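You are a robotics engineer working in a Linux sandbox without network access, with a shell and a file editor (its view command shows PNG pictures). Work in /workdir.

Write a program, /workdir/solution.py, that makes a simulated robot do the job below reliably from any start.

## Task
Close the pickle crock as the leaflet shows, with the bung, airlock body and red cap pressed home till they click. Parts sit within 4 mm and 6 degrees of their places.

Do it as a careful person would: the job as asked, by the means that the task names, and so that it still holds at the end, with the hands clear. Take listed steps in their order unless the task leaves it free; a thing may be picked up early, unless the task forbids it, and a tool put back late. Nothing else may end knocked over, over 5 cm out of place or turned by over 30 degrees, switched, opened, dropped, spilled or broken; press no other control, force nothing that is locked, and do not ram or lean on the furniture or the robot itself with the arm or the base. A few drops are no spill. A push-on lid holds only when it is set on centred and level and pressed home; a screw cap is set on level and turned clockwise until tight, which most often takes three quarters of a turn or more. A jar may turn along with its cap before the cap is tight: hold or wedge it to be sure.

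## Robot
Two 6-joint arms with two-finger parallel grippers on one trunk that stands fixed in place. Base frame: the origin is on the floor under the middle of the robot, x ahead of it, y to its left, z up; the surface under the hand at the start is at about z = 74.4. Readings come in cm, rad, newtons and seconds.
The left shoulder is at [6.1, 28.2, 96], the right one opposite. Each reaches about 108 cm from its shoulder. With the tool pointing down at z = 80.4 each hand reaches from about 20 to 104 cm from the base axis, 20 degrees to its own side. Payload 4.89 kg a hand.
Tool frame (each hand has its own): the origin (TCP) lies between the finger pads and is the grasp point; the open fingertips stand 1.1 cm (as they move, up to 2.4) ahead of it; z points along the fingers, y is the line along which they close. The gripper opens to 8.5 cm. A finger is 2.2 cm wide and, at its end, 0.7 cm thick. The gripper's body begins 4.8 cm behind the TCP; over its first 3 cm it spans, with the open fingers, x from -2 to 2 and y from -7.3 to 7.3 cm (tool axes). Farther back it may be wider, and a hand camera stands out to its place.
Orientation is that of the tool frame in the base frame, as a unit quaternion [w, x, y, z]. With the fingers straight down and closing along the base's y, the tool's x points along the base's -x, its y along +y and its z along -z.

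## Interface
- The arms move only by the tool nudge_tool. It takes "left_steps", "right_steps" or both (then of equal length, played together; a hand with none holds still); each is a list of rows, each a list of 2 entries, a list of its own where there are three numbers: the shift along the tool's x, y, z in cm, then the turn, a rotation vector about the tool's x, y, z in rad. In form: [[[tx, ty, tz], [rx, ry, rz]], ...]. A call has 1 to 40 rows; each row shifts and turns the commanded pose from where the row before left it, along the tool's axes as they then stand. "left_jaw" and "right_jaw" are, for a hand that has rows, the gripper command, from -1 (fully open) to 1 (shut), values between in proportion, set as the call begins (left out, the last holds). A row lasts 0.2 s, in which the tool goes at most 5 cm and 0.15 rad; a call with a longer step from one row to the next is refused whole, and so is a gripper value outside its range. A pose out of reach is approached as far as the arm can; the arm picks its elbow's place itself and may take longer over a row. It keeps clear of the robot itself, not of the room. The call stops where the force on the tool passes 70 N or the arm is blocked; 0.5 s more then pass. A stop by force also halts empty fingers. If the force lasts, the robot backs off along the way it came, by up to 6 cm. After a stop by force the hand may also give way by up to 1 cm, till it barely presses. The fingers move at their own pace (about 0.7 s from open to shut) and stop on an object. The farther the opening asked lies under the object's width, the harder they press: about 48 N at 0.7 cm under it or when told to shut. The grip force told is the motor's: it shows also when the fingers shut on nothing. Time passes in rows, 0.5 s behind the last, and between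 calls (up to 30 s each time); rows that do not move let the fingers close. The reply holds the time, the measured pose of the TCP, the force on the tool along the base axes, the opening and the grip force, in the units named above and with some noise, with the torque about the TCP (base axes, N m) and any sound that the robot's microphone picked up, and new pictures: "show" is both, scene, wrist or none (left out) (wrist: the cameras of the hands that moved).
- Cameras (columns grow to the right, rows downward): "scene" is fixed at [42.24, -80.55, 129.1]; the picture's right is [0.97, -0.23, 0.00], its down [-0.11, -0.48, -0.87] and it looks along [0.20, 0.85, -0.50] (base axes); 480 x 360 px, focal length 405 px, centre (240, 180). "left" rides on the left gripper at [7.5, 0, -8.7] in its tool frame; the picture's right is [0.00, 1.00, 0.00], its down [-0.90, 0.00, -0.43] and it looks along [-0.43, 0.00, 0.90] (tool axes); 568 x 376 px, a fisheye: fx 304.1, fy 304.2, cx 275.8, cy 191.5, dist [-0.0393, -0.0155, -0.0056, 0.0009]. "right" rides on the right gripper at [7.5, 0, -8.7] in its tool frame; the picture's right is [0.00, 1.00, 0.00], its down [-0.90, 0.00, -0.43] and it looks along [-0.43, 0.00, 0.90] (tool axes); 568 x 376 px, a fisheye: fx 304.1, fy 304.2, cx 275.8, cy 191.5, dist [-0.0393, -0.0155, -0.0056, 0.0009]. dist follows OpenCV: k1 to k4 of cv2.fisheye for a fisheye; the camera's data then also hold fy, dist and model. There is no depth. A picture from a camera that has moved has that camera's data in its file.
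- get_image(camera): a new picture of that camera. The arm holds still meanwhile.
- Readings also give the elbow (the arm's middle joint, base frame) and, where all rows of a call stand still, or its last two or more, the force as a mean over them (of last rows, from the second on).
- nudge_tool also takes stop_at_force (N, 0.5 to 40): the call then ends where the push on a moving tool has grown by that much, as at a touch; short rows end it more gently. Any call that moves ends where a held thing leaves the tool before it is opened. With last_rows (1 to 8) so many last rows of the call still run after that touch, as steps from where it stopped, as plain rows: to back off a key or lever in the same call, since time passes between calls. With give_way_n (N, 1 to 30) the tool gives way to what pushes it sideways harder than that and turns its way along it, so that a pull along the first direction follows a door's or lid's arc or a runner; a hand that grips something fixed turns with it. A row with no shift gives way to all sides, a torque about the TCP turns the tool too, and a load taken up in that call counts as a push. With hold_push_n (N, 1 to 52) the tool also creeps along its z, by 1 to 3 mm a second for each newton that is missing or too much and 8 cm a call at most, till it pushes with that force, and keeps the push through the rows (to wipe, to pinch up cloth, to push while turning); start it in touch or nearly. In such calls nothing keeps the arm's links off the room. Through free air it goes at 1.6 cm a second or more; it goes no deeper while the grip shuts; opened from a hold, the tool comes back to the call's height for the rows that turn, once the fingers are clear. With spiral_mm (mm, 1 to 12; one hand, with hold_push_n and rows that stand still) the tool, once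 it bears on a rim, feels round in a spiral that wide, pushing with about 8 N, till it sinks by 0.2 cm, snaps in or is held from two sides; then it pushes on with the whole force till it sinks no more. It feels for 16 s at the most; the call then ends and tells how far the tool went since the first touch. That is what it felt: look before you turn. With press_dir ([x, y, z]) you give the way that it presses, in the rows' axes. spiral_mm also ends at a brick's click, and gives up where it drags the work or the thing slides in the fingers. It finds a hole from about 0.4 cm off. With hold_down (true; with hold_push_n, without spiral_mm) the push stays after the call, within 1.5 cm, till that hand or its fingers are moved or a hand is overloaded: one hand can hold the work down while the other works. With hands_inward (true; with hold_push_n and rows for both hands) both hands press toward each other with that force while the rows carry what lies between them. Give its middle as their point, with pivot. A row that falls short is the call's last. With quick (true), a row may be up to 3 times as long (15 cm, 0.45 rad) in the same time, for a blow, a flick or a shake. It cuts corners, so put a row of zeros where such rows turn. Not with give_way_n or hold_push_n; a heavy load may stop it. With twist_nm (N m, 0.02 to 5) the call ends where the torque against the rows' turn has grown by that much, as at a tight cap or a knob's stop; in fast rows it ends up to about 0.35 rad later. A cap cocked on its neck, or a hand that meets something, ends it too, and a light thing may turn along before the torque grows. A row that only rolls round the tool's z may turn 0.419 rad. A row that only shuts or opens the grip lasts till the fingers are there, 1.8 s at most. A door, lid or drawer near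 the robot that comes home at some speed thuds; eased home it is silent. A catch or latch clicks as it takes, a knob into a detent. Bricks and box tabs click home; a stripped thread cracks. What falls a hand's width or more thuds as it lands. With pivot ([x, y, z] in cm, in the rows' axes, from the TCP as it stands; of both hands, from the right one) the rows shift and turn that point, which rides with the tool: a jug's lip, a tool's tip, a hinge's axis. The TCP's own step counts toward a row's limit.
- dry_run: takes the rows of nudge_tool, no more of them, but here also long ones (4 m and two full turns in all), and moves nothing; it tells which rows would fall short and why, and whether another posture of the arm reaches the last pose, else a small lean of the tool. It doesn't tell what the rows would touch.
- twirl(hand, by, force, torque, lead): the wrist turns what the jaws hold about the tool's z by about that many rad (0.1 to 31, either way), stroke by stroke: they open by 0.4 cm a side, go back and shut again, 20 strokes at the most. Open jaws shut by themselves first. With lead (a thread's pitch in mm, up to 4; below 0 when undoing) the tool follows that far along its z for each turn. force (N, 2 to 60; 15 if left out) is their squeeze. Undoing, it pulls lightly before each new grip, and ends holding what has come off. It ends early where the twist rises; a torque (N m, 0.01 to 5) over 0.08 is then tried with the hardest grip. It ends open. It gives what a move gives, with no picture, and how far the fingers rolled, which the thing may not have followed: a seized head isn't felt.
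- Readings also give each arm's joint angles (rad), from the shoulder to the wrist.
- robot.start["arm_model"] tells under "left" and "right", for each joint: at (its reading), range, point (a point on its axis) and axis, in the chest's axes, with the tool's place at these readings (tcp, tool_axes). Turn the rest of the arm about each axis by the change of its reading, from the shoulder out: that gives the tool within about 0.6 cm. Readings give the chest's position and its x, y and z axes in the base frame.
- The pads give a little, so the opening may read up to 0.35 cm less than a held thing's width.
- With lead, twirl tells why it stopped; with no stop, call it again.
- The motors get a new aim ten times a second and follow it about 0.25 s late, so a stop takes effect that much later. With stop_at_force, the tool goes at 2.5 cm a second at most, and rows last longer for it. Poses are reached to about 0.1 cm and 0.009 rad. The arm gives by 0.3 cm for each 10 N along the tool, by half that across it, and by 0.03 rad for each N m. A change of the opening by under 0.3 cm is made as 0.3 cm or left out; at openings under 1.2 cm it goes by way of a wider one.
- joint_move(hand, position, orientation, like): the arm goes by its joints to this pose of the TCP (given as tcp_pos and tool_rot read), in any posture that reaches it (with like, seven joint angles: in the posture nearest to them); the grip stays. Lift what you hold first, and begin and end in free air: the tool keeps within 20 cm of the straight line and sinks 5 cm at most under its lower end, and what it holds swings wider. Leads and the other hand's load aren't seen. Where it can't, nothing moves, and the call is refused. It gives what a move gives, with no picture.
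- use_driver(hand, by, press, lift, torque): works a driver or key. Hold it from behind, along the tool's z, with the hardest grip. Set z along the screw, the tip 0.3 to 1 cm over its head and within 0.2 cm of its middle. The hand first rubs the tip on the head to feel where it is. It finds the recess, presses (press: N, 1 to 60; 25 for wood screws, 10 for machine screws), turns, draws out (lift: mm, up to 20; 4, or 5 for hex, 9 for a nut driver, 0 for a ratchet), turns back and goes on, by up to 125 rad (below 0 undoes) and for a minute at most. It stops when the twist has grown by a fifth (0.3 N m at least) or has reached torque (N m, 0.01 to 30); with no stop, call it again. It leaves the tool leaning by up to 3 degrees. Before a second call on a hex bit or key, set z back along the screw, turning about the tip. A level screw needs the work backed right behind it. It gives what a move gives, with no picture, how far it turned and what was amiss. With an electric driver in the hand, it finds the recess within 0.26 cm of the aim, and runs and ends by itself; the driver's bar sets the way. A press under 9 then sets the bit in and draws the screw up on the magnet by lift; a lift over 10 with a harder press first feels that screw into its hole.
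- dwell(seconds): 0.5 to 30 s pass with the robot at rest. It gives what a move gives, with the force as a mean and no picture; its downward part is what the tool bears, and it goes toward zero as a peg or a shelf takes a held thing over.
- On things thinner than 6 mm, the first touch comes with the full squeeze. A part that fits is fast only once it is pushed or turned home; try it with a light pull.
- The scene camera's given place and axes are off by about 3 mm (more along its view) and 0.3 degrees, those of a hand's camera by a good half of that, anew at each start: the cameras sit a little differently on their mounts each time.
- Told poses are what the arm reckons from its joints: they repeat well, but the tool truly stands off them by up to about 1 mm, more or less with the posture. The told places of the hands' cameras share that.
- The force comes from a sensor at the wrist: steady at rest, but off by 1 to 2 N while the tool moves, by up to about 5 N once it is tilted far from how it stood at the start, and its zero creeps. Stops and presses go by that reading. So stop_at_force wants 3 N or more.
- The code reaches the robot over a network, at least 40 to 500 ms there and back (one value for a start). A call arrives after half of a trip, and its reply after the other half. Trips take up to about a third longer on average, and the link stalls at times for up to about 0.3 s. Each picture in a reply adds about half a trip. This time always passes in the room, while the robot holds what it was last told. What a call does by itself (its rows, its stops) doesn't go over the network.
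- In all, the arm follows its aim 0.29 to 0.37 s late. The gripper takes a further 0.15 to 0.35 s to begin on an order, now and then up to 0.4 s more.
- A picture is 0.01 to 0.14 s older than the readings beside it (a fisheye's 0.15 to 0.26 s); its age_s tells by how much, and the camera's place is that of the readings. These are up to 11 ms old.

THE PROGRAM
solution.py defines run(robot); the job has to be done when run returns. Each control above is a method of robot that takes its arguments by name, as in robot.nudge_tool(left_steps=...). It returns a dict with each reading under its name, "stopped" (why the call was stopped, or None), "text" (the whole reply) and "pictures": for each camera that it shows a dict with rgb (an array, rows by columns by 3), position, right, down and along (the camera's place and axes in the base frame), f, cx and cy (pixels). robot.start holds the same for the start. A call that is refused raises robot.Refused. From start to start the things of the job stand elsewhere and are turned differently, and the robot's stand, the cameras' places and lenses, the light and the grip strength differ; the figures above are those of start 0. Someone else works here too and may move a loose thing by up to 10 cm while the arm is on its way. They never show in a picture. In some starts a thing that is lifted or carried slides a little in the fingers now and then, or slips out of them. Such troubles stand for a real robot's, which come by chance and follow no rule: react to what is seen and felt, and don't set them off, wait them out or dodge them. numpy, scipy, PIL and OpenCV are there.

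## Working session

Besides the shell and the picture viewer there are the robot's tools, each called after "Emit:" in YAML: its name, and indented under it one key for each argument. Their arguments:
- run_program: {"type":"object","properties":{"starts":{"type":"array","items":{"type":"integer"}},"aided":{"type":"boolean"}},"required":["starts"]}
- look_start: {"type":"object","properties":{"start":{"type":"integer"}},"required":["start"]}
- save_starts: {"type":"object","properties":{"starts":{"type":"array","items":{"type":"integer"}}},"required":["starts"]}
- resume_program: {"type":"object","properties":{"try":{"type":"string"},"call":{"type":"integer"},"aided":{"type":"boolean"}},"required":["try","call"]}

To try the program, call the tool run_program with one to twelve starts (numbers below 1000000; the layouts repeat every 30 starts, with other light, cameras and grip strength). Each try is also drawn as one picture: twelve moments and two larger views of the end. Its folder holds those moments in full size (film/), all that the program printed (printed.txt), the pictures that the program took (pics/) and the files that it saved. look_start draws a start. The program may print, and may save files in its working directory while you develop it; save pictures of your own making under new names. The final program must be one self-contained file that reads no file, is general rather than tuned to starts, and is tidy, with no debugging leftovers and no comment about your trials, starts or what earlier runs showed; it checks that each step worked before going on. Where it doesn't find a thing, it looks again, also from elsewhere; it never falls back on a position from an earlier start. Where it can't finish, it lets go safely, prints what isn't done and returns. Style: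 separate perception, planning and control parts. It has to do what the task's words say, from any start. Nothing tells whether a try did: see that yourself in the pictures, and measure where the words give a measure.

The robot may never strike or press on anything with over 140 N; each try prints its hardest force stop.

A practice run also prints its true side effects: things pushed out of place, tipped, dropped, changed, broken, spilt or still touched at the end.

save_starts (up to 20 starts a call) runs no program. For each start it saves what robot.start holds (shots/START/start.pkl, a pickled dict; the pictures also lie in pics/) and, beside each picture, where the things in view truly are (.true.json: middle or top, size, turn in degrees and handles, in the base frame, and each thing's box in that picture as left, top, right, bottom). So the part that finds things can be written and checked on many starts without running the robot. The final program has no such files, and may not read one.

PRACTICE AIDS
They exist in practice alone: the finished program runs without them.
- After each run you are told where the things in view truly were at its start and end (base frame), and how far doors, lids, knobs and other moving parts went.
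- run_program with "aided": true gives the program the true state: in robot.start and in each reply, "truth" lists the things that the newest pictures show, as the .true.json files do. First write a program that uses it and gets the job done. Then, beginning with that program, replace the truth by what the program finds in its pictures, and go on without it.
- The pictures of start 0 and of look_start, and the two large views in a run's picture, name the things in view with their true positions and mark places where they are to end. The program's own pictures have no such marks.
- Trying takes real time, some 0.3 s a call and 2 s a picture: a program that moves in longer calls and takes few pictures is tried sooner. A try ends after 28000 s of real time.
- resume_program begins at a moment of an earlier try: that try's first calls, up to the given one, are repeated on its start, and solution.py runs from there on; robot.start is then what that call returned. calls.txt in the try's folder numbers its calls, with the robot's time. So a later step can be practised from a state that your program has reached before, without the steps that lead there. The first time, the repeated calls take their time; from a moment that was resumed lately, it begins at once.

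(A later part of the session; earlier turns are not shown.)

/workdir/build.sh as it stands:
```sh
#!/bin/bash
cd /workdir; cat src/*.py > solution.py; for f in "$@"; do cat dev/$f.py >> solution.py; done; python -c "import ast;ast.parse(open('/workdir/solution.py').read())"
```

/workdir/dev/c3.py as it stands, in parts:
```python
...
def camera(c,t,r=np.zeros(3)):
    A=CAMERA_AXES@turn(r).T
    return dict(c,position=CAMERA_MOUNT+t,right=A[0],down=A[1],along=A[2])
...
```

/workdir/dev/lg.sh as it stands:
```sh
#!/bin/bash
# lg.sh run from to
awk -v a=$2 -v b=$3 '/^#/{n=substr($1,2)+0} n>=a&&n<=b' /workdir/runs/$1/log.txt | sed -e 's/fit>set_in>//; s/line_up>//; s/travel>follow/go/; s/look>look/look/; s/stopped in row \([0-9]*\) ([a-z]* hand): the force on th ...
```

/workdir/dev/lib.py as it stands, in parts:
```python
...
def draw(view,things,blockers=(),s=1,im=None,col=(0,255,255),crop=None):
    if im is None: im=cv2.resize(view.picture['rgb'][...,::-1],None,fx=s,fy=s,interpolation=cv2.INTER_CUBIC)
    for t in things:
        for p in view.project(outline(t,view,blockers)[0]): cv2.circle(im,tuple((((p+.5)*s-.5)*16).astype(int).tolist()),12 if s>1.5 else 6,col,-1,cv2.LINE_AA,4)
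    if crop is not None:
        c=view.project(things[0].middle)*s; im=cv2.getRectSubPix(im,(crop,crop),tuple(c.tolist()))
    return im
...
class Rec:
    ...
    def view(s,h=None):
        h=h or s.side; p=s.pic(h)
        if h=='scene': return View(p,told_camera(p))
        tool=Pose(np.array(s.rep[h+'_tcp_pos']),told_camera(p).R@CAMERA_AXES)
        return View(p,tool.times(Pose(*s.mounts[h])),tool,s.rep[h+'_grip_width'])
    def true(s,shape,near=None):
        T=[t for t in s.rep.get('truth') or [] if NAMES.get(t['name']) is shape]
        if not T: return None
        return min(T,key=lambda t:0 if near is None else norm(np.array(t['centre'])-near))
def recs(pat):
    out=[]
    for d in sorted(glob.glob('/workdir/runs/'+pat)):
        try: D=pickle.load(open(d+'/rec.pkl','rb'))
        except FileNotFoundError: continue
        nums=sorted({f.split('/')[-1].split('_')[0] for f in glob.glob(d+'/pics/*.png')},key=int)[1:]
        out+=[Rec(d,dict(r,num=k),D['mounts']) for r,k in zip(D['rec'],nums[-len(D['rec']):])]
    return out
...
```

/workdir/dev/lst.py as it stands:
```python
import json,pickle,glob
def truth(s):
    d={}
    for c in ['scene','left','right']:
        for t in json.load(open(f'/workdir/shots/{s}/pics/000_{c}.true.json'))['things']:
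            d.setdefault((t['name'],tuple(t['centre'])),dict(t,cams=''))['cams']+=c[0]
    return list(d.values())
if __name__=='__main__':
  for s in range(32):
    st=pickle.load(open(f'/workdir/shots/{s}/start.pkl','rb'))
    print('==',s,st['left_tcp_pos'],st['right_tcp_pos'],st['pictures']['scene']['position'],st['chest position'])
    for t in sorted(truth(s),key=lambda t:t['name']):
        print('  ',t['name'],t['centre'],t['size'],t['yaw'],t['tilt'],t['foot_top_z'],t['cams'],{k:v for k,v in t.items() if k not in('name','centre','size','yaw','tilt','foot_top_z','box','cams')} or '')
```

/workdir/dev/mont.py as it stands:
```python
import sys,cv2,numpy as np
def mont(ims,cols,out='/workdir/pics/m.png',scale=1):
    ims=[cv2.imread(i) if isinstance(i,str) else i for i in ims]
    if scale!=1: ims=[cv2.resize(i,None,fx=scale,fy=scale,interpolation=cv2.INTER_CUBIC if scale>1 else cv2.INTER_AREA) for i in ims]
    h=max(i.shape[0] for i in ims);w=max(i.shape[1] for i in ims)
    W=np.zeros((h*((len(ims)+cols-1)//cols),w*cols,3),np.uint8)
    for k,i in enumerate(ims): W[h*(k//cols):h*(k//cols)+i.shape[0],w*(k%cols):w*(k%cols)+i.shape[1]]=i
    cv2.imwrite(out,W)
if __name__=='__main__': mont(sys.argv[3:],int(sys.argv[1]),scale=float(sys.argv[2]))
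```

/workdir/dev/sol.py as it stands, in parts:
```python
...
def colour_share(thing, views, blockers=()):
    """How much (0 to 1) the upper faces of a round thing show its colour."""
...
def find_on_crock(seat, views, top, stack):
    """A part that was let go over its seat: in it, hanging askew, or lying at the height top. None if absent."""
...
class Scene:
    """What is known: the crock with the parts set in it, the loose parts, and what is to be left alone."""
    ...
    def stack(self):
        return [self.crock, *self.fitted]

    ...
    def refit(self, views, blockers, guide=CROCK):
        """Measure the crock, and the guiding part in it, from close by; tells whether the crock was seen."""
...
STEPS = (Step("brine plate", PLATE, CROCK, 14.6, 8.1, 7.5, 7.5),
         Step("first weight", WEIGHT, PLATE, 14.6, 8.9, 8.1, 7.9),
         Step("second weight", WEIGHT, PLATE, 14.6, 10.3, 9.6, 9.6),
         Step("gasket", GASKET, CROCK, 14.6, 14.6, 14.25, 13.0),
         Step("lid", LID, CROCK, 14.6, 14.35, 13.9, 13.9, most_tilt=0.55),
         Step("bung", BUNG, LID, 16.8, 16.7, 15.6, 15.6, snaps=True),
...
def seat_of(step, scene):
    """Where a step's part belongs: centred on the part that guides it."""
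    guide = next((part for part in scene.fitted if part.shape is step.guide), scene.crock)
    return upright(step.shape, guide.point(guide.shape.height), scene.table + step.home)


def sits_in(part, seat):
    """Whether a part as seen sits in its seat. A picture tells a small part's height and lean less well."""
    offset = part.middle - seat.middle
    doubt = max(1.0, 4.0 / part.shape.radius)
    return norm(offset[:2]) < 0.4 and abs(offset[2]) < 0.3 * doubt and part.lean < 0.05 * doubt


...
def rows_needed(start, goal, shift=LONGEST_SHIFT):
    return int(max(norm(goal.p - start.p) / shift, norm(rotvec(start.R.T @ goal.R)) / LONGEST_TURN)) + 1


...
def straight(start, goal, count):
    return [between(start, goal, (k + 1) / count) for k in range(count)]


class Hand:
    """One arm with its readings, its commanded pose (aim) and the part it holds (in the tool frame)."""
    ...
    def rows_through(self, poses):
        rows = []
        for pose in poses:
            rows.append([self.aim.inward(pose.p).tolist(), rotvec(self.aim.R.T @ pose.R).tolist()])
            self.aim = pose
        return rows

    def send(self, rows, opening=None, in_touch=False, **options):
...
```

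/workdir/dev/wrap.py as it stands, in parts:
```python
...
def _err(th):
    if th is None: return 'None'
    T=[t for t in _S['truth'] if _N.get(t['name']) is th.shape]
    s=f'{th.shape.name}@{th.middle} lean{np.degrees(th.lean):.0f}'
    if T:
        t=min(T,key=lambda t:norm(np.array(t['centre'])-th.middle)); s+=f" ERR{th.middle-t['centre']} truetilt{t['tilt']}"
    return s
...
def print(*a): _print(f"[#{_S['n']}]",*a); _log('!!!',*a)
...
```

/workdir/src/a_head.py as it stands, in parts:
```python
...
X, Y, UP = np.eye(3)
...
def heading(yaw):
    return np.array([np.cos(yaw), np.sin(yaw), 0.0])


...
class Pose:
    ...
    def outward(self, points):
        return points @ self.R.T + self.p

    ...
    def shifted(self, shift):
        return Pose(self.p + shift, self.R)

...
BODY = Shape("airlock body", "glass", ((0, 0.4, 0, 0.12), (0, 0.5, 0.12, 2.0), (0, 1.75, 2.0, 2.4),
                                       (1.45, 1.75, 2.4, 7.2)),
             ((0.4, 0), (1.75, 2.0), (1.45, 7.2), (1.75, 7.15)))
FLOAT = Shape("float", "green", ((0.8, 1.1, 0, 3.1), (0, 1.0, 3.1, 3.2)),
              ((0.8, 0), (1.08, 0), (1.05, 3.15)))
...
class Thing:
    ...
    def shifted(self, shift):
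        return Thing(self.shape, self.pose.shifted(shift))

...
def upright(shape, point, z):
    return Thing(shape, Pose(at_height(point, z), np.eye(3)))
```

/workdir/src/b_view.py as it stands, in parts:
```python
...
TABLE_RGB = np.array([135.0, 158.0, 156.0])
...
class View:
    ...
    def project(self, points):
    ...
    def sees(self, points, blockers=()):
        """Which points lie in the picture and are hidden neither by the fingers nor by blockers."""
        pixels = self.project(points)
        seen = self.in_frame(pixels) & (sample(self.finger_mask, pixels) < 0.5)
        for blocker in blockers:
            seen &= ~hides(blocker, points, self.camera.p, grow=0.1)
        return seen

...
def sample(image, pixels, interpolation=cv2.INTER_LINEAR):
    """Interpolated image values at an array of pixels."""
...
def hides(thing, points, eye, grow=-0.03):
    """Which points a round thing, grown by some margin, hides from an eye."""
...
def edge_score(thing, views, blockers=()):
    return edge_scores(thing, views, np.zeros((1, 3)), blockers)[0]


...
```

```bash
cd /workdir/dev && ./lg.sh 010_start4 65 74 170; ./lg.sh 010_start4 95 105 150; echo; ./lg.sh 010_start1 68 147 140 | grep -v "pick\|rise\|follow\|go n\|look n\|move n\|crock@"
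```

```text
#65 t178.9 l attempt>pick>look n2 [88.4, 7.38, 81.66] F [-0.1, -0.2, -0.3] w 2.72 0.0 
 near gasket@[88.44 1.36 73.87] lean0 ERR[ 0.04 -0.04 -0.13] tt0 moved[0.01 0.09 0. ] sc0.56
#66 t180.9 l attempt>pick>move n2 [88.43, 7.47, 80.14] F [-0.2, -0.5, 0.0] w 2.72 0.1 
#67 t184.1 l attempt>pick>lower n12 [88.47, 7.47, 76.18] F [0.0, -0.4, 0.1] w 2.72 0.1 
#68 t185.9 l attempt>pick>take n2 [88.46, 7.47, 76.19] F [-0.8, 0.2, 1.4] w 1.08 42.1 
#69 t188.0 l attempt>pick>rise n6 [88.44, 7.47, 81.78] F [0.0, -0.1, -1.4] w 1.08 41.5 
#70 t190.1 l attempt>go n11 [83.86, 4.8, 95.93] F [-0.2, -0.1, 0.0] w 0.2 0.1 thud stopped in row 6 (left hand): the held thing left the tool; 
!!! Looking again: the gasket slipped out of the fingers.
#71 t192.9 l attempt>again>look_at>go n9 [66.8, -12.25, 100.95] F [-0.3, -0.2, -0.2] w 8.53 0.1 
#72 t194.1 l attempt>again>look_at>look n2 [66.79, -12.25, 100.96] F [-0.4, -0.2, -0.1] w 8.53 0.1 
#73 t198.1 l attempt>again>look_at>go n14 [66.82, -12.26, 100.94] F [0.0, -0.2, 0.1] w 8.53 0.0 
#74 t199.4 l attempt>again>look_at>look n2 [66.81, -12.26, 100.95] F [-0.2, 0.0, -0.2] w 8.53 0.1 
 near crock@[ 66.8 -12.27 80.72] lean0 ERR[-0.1 0.03 -0.08] tt0 moved[-0.01 -0.01 0. ] sc0.43
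 on_crock gasket@[ 66.92 -12.23 87.29] lean5 ERR[-21.28 -15.73 13.29] tt0 off[0.12 0.04 0.42] sc0.34 col0.76
!!! Looking again: neither hand can take the gasket where it lies.
#95 t269.7 l attempt>again>look_at>go n14 [66.8, -12.23, 100.98] F [-0.8, -0.7, -0.5] w 8.53 0.1 
#96 t270.9 l attempt>again>look_at>look n2 [66.8, -12.23, 100.97] F [-0.7, -0.8, -0.4] w 8.53 0.1 
#97 t274.9 l attempt>again>look_at>go n14 [66.84, -12.23, 100.96] F [-0.1, -0.2, -0.4] w 8.53 0.0 
#98 t276.2 l attempt>again>look_at>look n2 [66.84, -12.23, 100.97] F [-0.5, -0.1, 0.0] w 8.53 0.1 
 near crock@[ 66.81 -12.25 80.74] lean0 ERR[-0.09 0.05 -0.06] tt0 moved[0. 0. 0.] sc0.43
 on_crock gasket@[ 66.07 -11.69 88.23] lean12 ERR[-22.13 -15.19 14.23] tt0 off[-0.73 0.56 1.35] sc0.29 col0.72
#99 t280.4 l attempt>pick>go n3 [70.9, -14.47, 97.18] F [-1.1, 0.2, 0.1] w 2.72 0.0 
#100 t281.6 l attempt>pick>look n2 [70.91, -14.47, 97.18] F [-0.7, 0.5, 0.3] w 2.72 0.0 
 near gasket@[ 66.31 -11.54 88.23] lean12 ERR[-21.89 -15.04 14.23] tt0 moved[0.24 0.15 0. ] sc0.34
#101 t283.1 l attempt>pick>move n2 [71.11, -14.33, 95.65] F [-1.1, -0.1, 0.5] w 2.72 0.1 
#102 t286.4 l attempt>pick>lower n12 [71.06, -14.26, 91.58] F [-1.1, -0.2, 0.6] w 2.72 0.1 
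#103 t288.2 l attempt>pick>take n2 [71.07, -14.27, 91.61] F [-1.3, 0.0, 0.7] w 0.28 0.1 
#104 t289.9 l attempt>pick>take n1 [71.07, -14.27, 91.61] F [-1.2, -0.4, 0.7] w 2.68 0.0 
#105 t291.9 l attempt>pick>rise n6 [71.05, -14.25, 97.08] F [-0.9, -0.1, -0.2] w 2.68 0.0 
!!! Looking again: the fingers did not get hold of the gasket.

 in_hand lid@[85.31 29.04 94.03] lean0 ERR[0.01 0.04 0.03] tt0 moved[-0.01 -0. -0.01] sc0.38
#71 t179.0 l attempt>lower n8 [82.81, 29.03, 91.38] F [-0.1, -0.2, -2.0] w 4.16 37.6 TOUCH8
 on_crock lid@[82.9 28.98 89.43] lean0 ERR[ 0. -0.02 0.13] tt0 off[ 0.09 0.03 -0.01] sc0.48 col0.31
 near lid@[82.91 28.99 89.45] lean0 ERR[ 0.01 -0.01 0.15] tt0 moved[0.1 0.03 0. ] sc0.49
 near bung@[95.08 39.87 75.35] lean0 ERR[-0.02 0.07 0.15] tt0 moved[-0.14 0.04 0. ] sc0.52
 in_hand bung@[82.88 28.96 94.19] lean0 ERR[-0.02 -0.04 0.09] tt0 moved[-0. -0. 0.] sc0.26
 near lid@[82.91 28.97 89.43] lean0 ERR[ 0.01 -0.03 0.13] tt0 moved[ 0.01 -0.01 0. ] sc0.46
#85 t207.2 l attempt>lower n9 [82.95, 28.96, 94.29] F [1.4, 0.5, -0.4] w 3.33 22.1 TOUCH8
#86 t208.6 l attempt>lower n4 [82.96, 28.96, 94.27] F [0.6, 0.7, 0.3] w 3.33 21.5 TOUCH3
#87 t210.2 l attempt>fit>press_home n2 [82.96, 28.96, 94.27] F [0.4, 0.5, 0.1] w 3.33 45.8 
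#88 t212.7 l attempt>fit>press_home>push n8 {'hold_push_n': 15.0} [82.9, 29.0, 94.06] F [-2.5, 0.5, 15.0] w 3.33 45.2 
#89 t215.2 l attempt>fit>press_home>push n8 {'hold_push_n': 28.0} [82.91, 29.0, 93.51] F [-4.0, 0.5, 22.8] w 3.33 45.4 snap 
 near bung@[82.92 28.99 90.91] lean0 ERR[ 0.02 -0.01 0.11] tt0 moved[0.01 0.01 0. ] sc0.47
 near airlock body@[72.4 11.26 75.81] lean90 ERR[ 0. -0.04 0.11] tt90 moved[-0.02 0.01 0. ] sc0.40
 in_hand airlock body@[82.87 29. 97.76] lean0 ERR[-0.03 0. 0.06] tt1 moved[-0. -0. -0.] sc0.39
 near bung@[82.89 28.99 90.9 ] lean0 ERR[-0.01 -0.01 0.1 ] tt0 moved[-0.02 0. 0. ] sc0.36
#107 t258.5 l attempt>lower n11 [81.77, 28.99, 95.59] F [-1.7, 0.0, 1.3] w 3.35 36.7 TOUCH11
#108 t259.7 l attempt>fit>press_home n2 [81.78, 28.99, 95.61] F [-1.4, 0.1, 1.1] w 3.35 46.2 
#109 t262.2 l attempt>fit>press_home>push n8 {'hold_push_n': 15.0} [81.68, 29.0, 95.57] F [-0.9, 0.7, 15.6] w 3.35 46.2 
#110 t264.6 l attempt>fit>press_home>push n8 {'hold_push_n': 28.0} [81.67, 28.97, 95.54] F [-2.2, 1.0, 26.9] w 3.35 46.0 
#111 t267.1 l attempt>fit>press_home>push n8 {'hold_push_n': 40.0} [81.65, 28.99, 95.4] F [-2.0, 1.6, 38.7] w 3.35 46.4 snap 
 near airlock body@[82.99 28.96 93.72] lean0 ERR[ 0.09 -0.04 0.02] tt0 moved[0.08 0.02 0. ] sc0.28
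 near float@[80.47 5.38 75.62] lean0 ERR[ 0.07 -0.02 0.02] tt0 moved[0.01 0.09 0. ] sc0.39
 in_hand float@[ 83.06 28.99 100.71] lean3 ERR[ 0.16 -0.01 -0.19] tt0 moved[-0.1 -0. 0.28] sc0.49
 near airlock body@[82.89 28.98 93.76] lean0 ERR[-0.01 -0.02 0.06] tt0 moved[-0.09 -0.02 0. ] sc0.40
#125 t298.1 l attempt>lower n12 [82.63, 29.01, 99.8] F [0.3, 1.2, 4.3] w 2.24 23.2 
 on_crock float@[82.54 29.04 95. ] lean0 ERR[-0.06 0.04 0.1 ] tt0 off[-0.36 0.08 -0. ] sc0.27 col0.23
 near float@[82.55 29.04 95. ] lean0 ERR[-0.05 0.04 0.1 ] tt0 moved[-0.36 0.08 0. ] sc0.27
 near red cap@[ 68.25 -11.06 74.8 ] lean0 ERR[-0.05 0.04 0.1 ] tt0 moved[-0.01 0.17 0. ] sc0.51
 in_hand red cap@[ 82.83 29.01 100.24] lean0 ERR[-0.07 0.01 0.14] tt0 moved[-0.01 -0. -0.01] sc0.38
 near airlock body@[82.91 29. 93.77] lean0 ERR[ 0.01 -0. 0.07] tt0 moved[ 0.01 -0.01 0. ] sc0.40
#139 t331.2 l attempt>lower n8 [82.98, 28.99, 99.87] F [-0.6, 0.7, 0.7] w 4.29 46.0 TOUCH6
#140 t332.6 l attempt>lower n4 [82.97, 28.99, 99.85] F [0.4, 0.4, -0.4] w 4.29 46.3 TOUCH3
#141 t350.4 l attempt>push n8 {'hold_push_n': 8.0, 'spiral_mm': 5} [83.34, 28.65, 99.33] F [0.7, 6.6, 7.8] w 4.29 46.0 
#142 t351.8 l attempt>lower n2 [83.34, 28.64, 99.28] F [1.0, 3.4, 0.9] w 4.29 46.0 snap TOUCH2
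 near None expected red cap@[82.9 28.98 97.13] lean0 ERR[-0.4 0.48 -0.07] tt4
!!! The crock is closed.
cpu 21.794033341
```

```bash
cd /workdir && cat > dev/x1.py <<'E'

def run(robot):
    np.set_printoptions(suppress=True, precision=2, linewidth=200)
    h=Hand(robot,'right'); cmd=[h.aim]
    def go(d,n=None,**k):
        h.aim=cmd[0]; g=cmd[0].shifted(np.array(d,float)); cmd[0]=g
        h.send(h.rows_through(straight(h.aim,g,n or rows_needed(h.aim,g))),in_touch=True,**k)
        return '(%d %d %d)'%tuple(((h.pose.p-g.p)*100).round())
    print(go([18,0,-2]))
    print('down1',*[go([0,0,-1],3,stop_at_force=5) for _ in range(8)])
    print('still',*[go([0,0,0],2) for _ in range(3)])
    print('down.3',*[go([0,0,-.3],1,stop_at_force=5) for _ in range(8)])
    print('x.05',*[go([.05,0,0],1) for _ in range(8)])
    print('y.1',*[go([0,.1*(-1)**k,0],1) for k in range(8)])
    print('updown',*[go([0,0,2*(-1)**k],5) for k in range(10)])
    print('x.02',*[go([.02,0,0],1) for _ in range(8)])
E
./build.sh x1
```

```text
(no output)
```

Emit:
run_program:
  starts: [0]
  aided: true

```text
start 0: the program ran to its end; ended at 69 s after 54 calls; force stops 0; side effects: none; picture: runs/011_start0/film.png
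truly, at the start (base frame, cm): pickle crock middle [63.6, 4.4, 81.7], turned 102.0 degrees; brine plate middle [66.0, 39.9, 76.9], turned -27.0 degrees; crock weight middle [46.6, 9.5, 75.3], turned -165.0 degrees; crock weight middle [44.4, 37.7, 75.3], turned 55.0 degrees; crock gasket middle [77.9, 25.5, 74.9], turned -81.0 degrees; crock lid middle [80.6, -10.4, 75.9], turned 19.0 degrees; airlock float middle [91.5, -20.3, 76.0], turned 44.0 degrees; rubber bung middle [76.2, 2.9, 75.7], turned 62.0 degrees; airlock body middle [52.7, -16.5, 76.2], turned -142.0 degrees; airlock cap middle [64.7, -33.0, 75.1], turned 16.0 degrees; airlock holder middle [77.9, -25.9, 75.6], turned -79.0 degrees
truly, at the end (base frame, cm): pickle crock middle [63.6, 4.4, 81.7], turned 102.0 degrees; brine plate middle [66.0, 39.9, 76.9], turned -27.0 degrees; crock weight middle [46.6, 9.5, 75.3], turned -165.0 degrees; crock weight middle [44.4, 37.7, 75.3], turned 55.0 degrees; crock gasket middle [77.9, 25.5, 74.9], turned -81.0 degrees; crock lid middle [80.6, -10.4, 75.9], turned 19.0 degrees; airlock float middle [91.5, -20.3, 76.0], turned 44.0 degrees; rubber bung middle [76.2, 2.9, 75.7], turned 62.0 degrees; airlock body middle [52.7, -16.5, 76.2], turned -142.0 degrees; airlock cap middle [64.7, -33.0, 75.1], turned 16.0 degrees; airlock holder middle [77.9, -25.9, 75.6], turned -79.0 degrees
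(0 1 -6)
down1 (-2 -2 2) (-4 1 5) (-1 0 5) (-1 0 3) (-2 1 10) (-5 -3 10) (-1 0 8) (-1 0 9)
still (-2 0 10) (-2 0 10) (-2 0 10)
down.3 (-1 -1 9) (-3 0 5) (-2 0 5) (-1 2 5) (-3 1 10) (-5 1 8) (-2 1 7) (-2 2 9)
x.05 (1 -2 9) (-4 -2 9) (-1 5 8) (-6 3 9) (3 2 11) (-2 2 11) (0 -2 10) (-5 -2 10)
y.1 (-3 5 9) (-3 5 8) (-3 6 9) (-4 5 10) (-3 5 10) (-5 8 9) (-4 5 11) (-7 7 10)
updown (-1 5 4) (0 7 8) (1 6 7) (-1 6 7) (2 7 10) (1 2 8) (1 1 9) (2 0 13) (1 1 6) (3 1 8)
x.02 (1 0 9) (-1 0 9) (-3 1 9) (-5 1 9) (0 0 11) (-2 0 11) (-4 0 11) (-6 0 11)
```

```bash
cd /workdir/dev && cat > e2.py <<'E'
from lib import *
import collections
R=[r for r in recs(sys.argv[1]) if r.who.endswith('fit>look>look')]
names=[s.name for s in STEPS]; O=collections.defaultdict(list)
def meancol(th,v,b):
    ring = np.array([heading(yaw) for yaw in np.linspace(0, 2 * np.pi, 24, endpoint=False)])
    p = th.pose.outward(np.concatenate([ring * (i + o) / 2 + UP * h for i, o, _, h in th.shape.tubes]))
    c=sample(v.colours,v.project(p))[v.sees(p,b)&~hides(th,p,v.camera.p)]
    r,g,b=np.median(np.log((c+10)/(TABLE_RGB+10)),0); return r-g,g-b,r
for r in R:
    v=r.view(); k=names.index(r.step); sc=Scene(r.stack[0],r.stack[1:],[],[])
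    sc.refit([v],[seat_of(STEPS[k],sc)])
    for kk,tag in ((k,'+'),(k+1,'-')):
        if kk==9: continue
        st=STEPS[kk]; seat=seat_of(st,sc); f=find_on_crock(seat,[v],sc.table+st.clear,sc.stack)
        g=f or seat
        O[(kk,tag)].append((edge_score(g,[v],sc.stack),colour_share(g,[v],sc.stack),*meancol(g,v,sc.stack),f is not None,bool(f and sits_in(f,seat))))
        sc.fitted.append(g)
for k in sorted(O):
    a=np.array(O[k],float); print(f'{names[k[0]][-6:]:6s}',k[1],len(a),'found',int(a[:,5].sum()),'sits',int(a[:,6].sum()),*[f'{n}[{a[:,i].min():.2f},{a[:,i].max():.2f}]' for i,n in enumerate(('sc','col','r-g','g-b','r'))])
E
python e2.py '010*'
```

```text
 plate + 6 found 6 sits 6 sc[0.32,0.37] col[0.56,0.73] r-g[0.11,0.13] g-b[-0.05,0.01] r[0.30,0.39]
weight + 6 found 6 sits 6 sc[0.47,0.50] col[0.45,0.95] r-g[-0.25,-0.05] g-b[-0.38,-0.17] r[-0.72,-0.09]
weight - 6 found 0 sits 0 sc[0.03,0.06] col[0.00,0.00] r-g[0.10,0.11] g-b[-0.02,0.01] r[0.09,0.25]
weight + 6 found 6 sits 6 sc[0.46,0.54] col[0.28,0.93] r-g[-0.28,0.02] g-b[-0.33,-0.11] r[-0.47,0.19]
weight - 6 found 6 sits 0 sc[0.20,0.28] col[0.48,0.96] r-g[-0.25,-0.09] g-b[-0.37,-0.21] r[-0.77,-0.15]
gasket + 5 found 5 sits 5 sc[0.49,0.54] col[0.93,0.96] r-g[0.70,0.86] g-b[0.63,0.68] r[0.28,0.40]
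gasket - 6 found 6 sits 5 sc[0.27,0.31] col[0.55,0.77] r-g[0.58,0.67] g-b[0.39,0.52] r[-0.64,-0.47]
lid    + 5 found 5 sits 5 sc[0.47,0.49] col[0.13,0.90] r-g[0.09,0.52] g-b[-0.08,0.41] r[-0.12,0.34]
lid    - 5 found 5 sits 5 sc[0.25,0.28] col[0.08,0.17] r-g[-0.04,0.13] g-b[0.04,0.09] r[-0.69,-0.49]
bung   + 5 found 5 sits 5 sc[0.51,0.54] col[0.96,0.96] r-g[0.04,0.10] g-b[-0.11,-0.06] r[-0.99,-0.90]
bung   - 5 found 3 sits 0 sc[0.03,0.23] col[0.00,0.58] r-g[0.09,0.56] g-b[-0.08,0.29] r[-0.93,0.33]
k body + 5 found 5 sits 4 sc[0.37,0.59] col[0.80,0.98] r-g[0.03,0.11] g-b[-0.07,-0.03] r[-0.08,0.48]
k body - 5 found 5 sits 0 sc[0.13,0.15] col[0.46,0.73] r-g[0.11,0.20] g-b[-0.03,0.04] r[0.10,0.37]
float  + 5 found 5 sits 5 sc[0.24,0.28] col[0.00,0.96] r-g[-0.40,-0.14] g-b[0.09,0.26] r[-0.28,0.03]
float  - 5 found 1 sits 0 sc[0.00,0.30] col[0.00,0.00] r-g[nan,nan] g-b[nan,nan] r[nan,nan]
ed cap + 5 found 5 sits 4 sc[0.35,0.44] col[0.49,0.97] r-g[0.40,0.80] g-b[-0.10,-0.06] r[0.30,0.43]
ed cap - 5 found 1 sits 0 sc[0.05,0.26] col[0.00,0.00] r-g[-0.09,-0.04] g-b[-0.02,0.07] r[-0.12,0.07]
numpy/_core/fromnumeric.py:3860: RuntimeWarning: Mean of empty slice.
  return _methods._mean(a, axis=axis, dtype=dtype,
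numpy/_core/_methods.py:136: RuntimeWarning: invalid value encountered in divide
  ret = um.true_divide(
```

```bash
cd /workdir/dev && grep -h find_in_hand ../runs/010*/log.txt | sed -e 's/ *find_in_hand //; s/@[^l]*lean/ lean/; s/truetilt/tt/; s/  */ /g' | sort | grep -v "^weight"
cat > v3.py <<'E'
from lib import *
ims=[]
R=recs('010*')
for key in ('float held','float free','airlock body held'):
  for r in R:
    if 'fit' in r.who and r.step+(' held' if r.held else ' free')==key:
        v=r.view(); sh=FLOAT if 'float' in key else BODY; t=r.true(sh)
        th=upright(sh,t['centre'],t['centre'][2]-sh.height/2)
        ims+=[draw(v,[th],s=2.5 if sh is FLOAT else 1.4,crop=330)]
mont(ims,5)
E
python v3.py
```

```text
airlock body lean0 ERR[ 0.03 0.01 -0.06] tt1 moved[-0.01 -0. -0. ] sc0.41
airlock body lean0 ERR[-0.03 0. 0.06] tt1 moved[-0. -0. -0.] sc0.39
airlock body lean0 ERR[-0.06 0.02 -0.07] tt1 moved[-0. -0. -0.] sc0.42
airlock body lean0 ERR[-0.09 -0.04 -0.01] tt1 moved[-0.01 -0. -0. ] sc0.47
airlock body lean0 ERR[0.02 0.02 0.08] tt0 moved[ 0.07 -0. -0. ] sc0.48
brine plate lean0 ERR[-0.01 0.04 0.05] tt0 moved[ 0.08 -0. -0.18] sc0.54
brine plate lean0 ERR[-0.04 -0.1 0.12] tt0 moved[ 0.08 -0. -0.12] sc0.52
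brine plate lean0 ERR[-0.08 -0.02 0.03] tt0 moved[ 0.03 -0.01 0.13] sc0.53
brine plate lean0 ERR[-0.08 0.06 -0.03] tt0 moved[ 0.06 -0.01 -0.06] sc0.57
brine plate lean0 ERR[-0.08 0.09 -0. ] tt0 moved[ 0.06 -0.01 -0.13] sc0.49
brine plate lean1 ERR[ 0.01 -0.06 0.15] tt0 moved[ 0.09 -0.01 -0.14] sc0.53
bung lean0 ERR[-0.02 -0.04 0.09] tt0 moved[-0. -0. 0.] sc0.26
bung lean1 ERR[ 0.08 -0.01 -0.18] tt0 moved[-0.05 -0.03 0.15] sc0.26
bung lean1 ERR[ 0.13 -0.01 -0.13] tt0 moved[-0.16 0. 0.25] sc0.25
bung lean2 ERR[ 0.05 0.01 -0.11] tt1 moved[ 0. -0. 0.14] sc0.32
bung lean2 ERR[ 0.06 0.09 -0.04] tt0 moved[ 0.03 -0.02 0.01] sc0.36
bung lean2 ERR[ 0.08 -0.03 -0.2 ] tt0 moved[-0.14 -0.03 0.22] sc0.30
bung lean3 ERR[ 0.09 0.02 -0.14] tt0 moved[-0.11 0.01 0.26] sc0.36
bung lean4 ERR[-0.21 0.31 0.1 ] tt1 moved[ 0.2 0.02 -0.3 ] sc0.25
float lean3 ERR[ 0.07 -0.01 -0.16] tt0 moved[ 0. -0.01 0.07] sc0.51
float lean3 ERR[ 0.12 -0.02 -0.12] tt0 moved[-0.03 -0.01 0.16] sc0.48
float lean3 ERR[ 0.16 -0.01 -0.19] tt0 moved[-0.1 -0. 0.28] sc0.49
float lean3 ERR[ 0.16 0.05 -0.07] tt0 moved[ 0.02 -0. 0.03] sc0.45
float lean3 ERR[ 0.23 0.09 -0.41] tt0 moved[-0.16 -0. 0.3 ] sc0.45
float lean5 ERR[ 0.21 -0.06 0.32] tt2 moved[ 0.21 -0.01 -0.48] sc0.50
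float lean77 ERR[ 0.1 0.09 -0.42] tt90 moved[-0.35 0.01 0.12] sc0.39
gasket lean0 ERR[ 0.05 -0.08 -0.03] tt0 moved[-0.16 -0. 0.09] sc0.42
gasket lean0 ERR[ 0.06 0.01 -0.09] tt0 moved[-0.06 0. 0.11] sc0.43
gasket lean0 ERR[ 0.08 -0.07 -0.03] tt0 moved[-0.1 -0. 0.17] sc0.42
gasket lean1 ERR[ 0.03 -0.02 -0.19] tt0 moved[-0.07 -0.02 0.05] sc0.43
gasket lean2 ERR[-0.03 -0.05 -0.14] tt0 moved[-0.09 -0.02 0.07] sc0.41
lid lean0 ERR[-0.01 -0.05 0.06] tt0 moved[ 0.11 -0.01 -0.15] sc0.36
lid lean0 ERR[0.01 0.04 0.03] tt0 moved[-0.01 -0. -0.01] sc0.38
lid lean1 ERR[-0.02 -0.06 0.11] tt0 moved[ 0.04 -0.01 -0.14] sc0.38
lid lean1 ERR[-0.07 0.07 -0.02] tt0 moved[ 0.07 -0. -0.11] sc0.41
lid lean1 ERR[-0.08 0.02 0. ] tt0 moved[ 0.05 -0.01 -0.06] sc0.50
red cap lean0 ERR[ 0.05 -0.01 -0.01] tt0 moved[ 0.01 -0. 0. ] sc0.36
red cap lean0 ERR[ 0.1 -0.05 -0.04] tt0 moved[-0. -0. -0.] sc0.47
red cap lean0 ERR[-0. -0.02 0.15] tt0 moved[-0. -0. -0.] sc0.38
red cap lean0 ERR[-0.05 0.02 0.08] tt0 moved[0.01 0. 0. ] sc0.43
red cap lean0 ERR[-0.07 0.01 0.14] tt0 moved[-0.01 -0. -0.01] sc0.38
```

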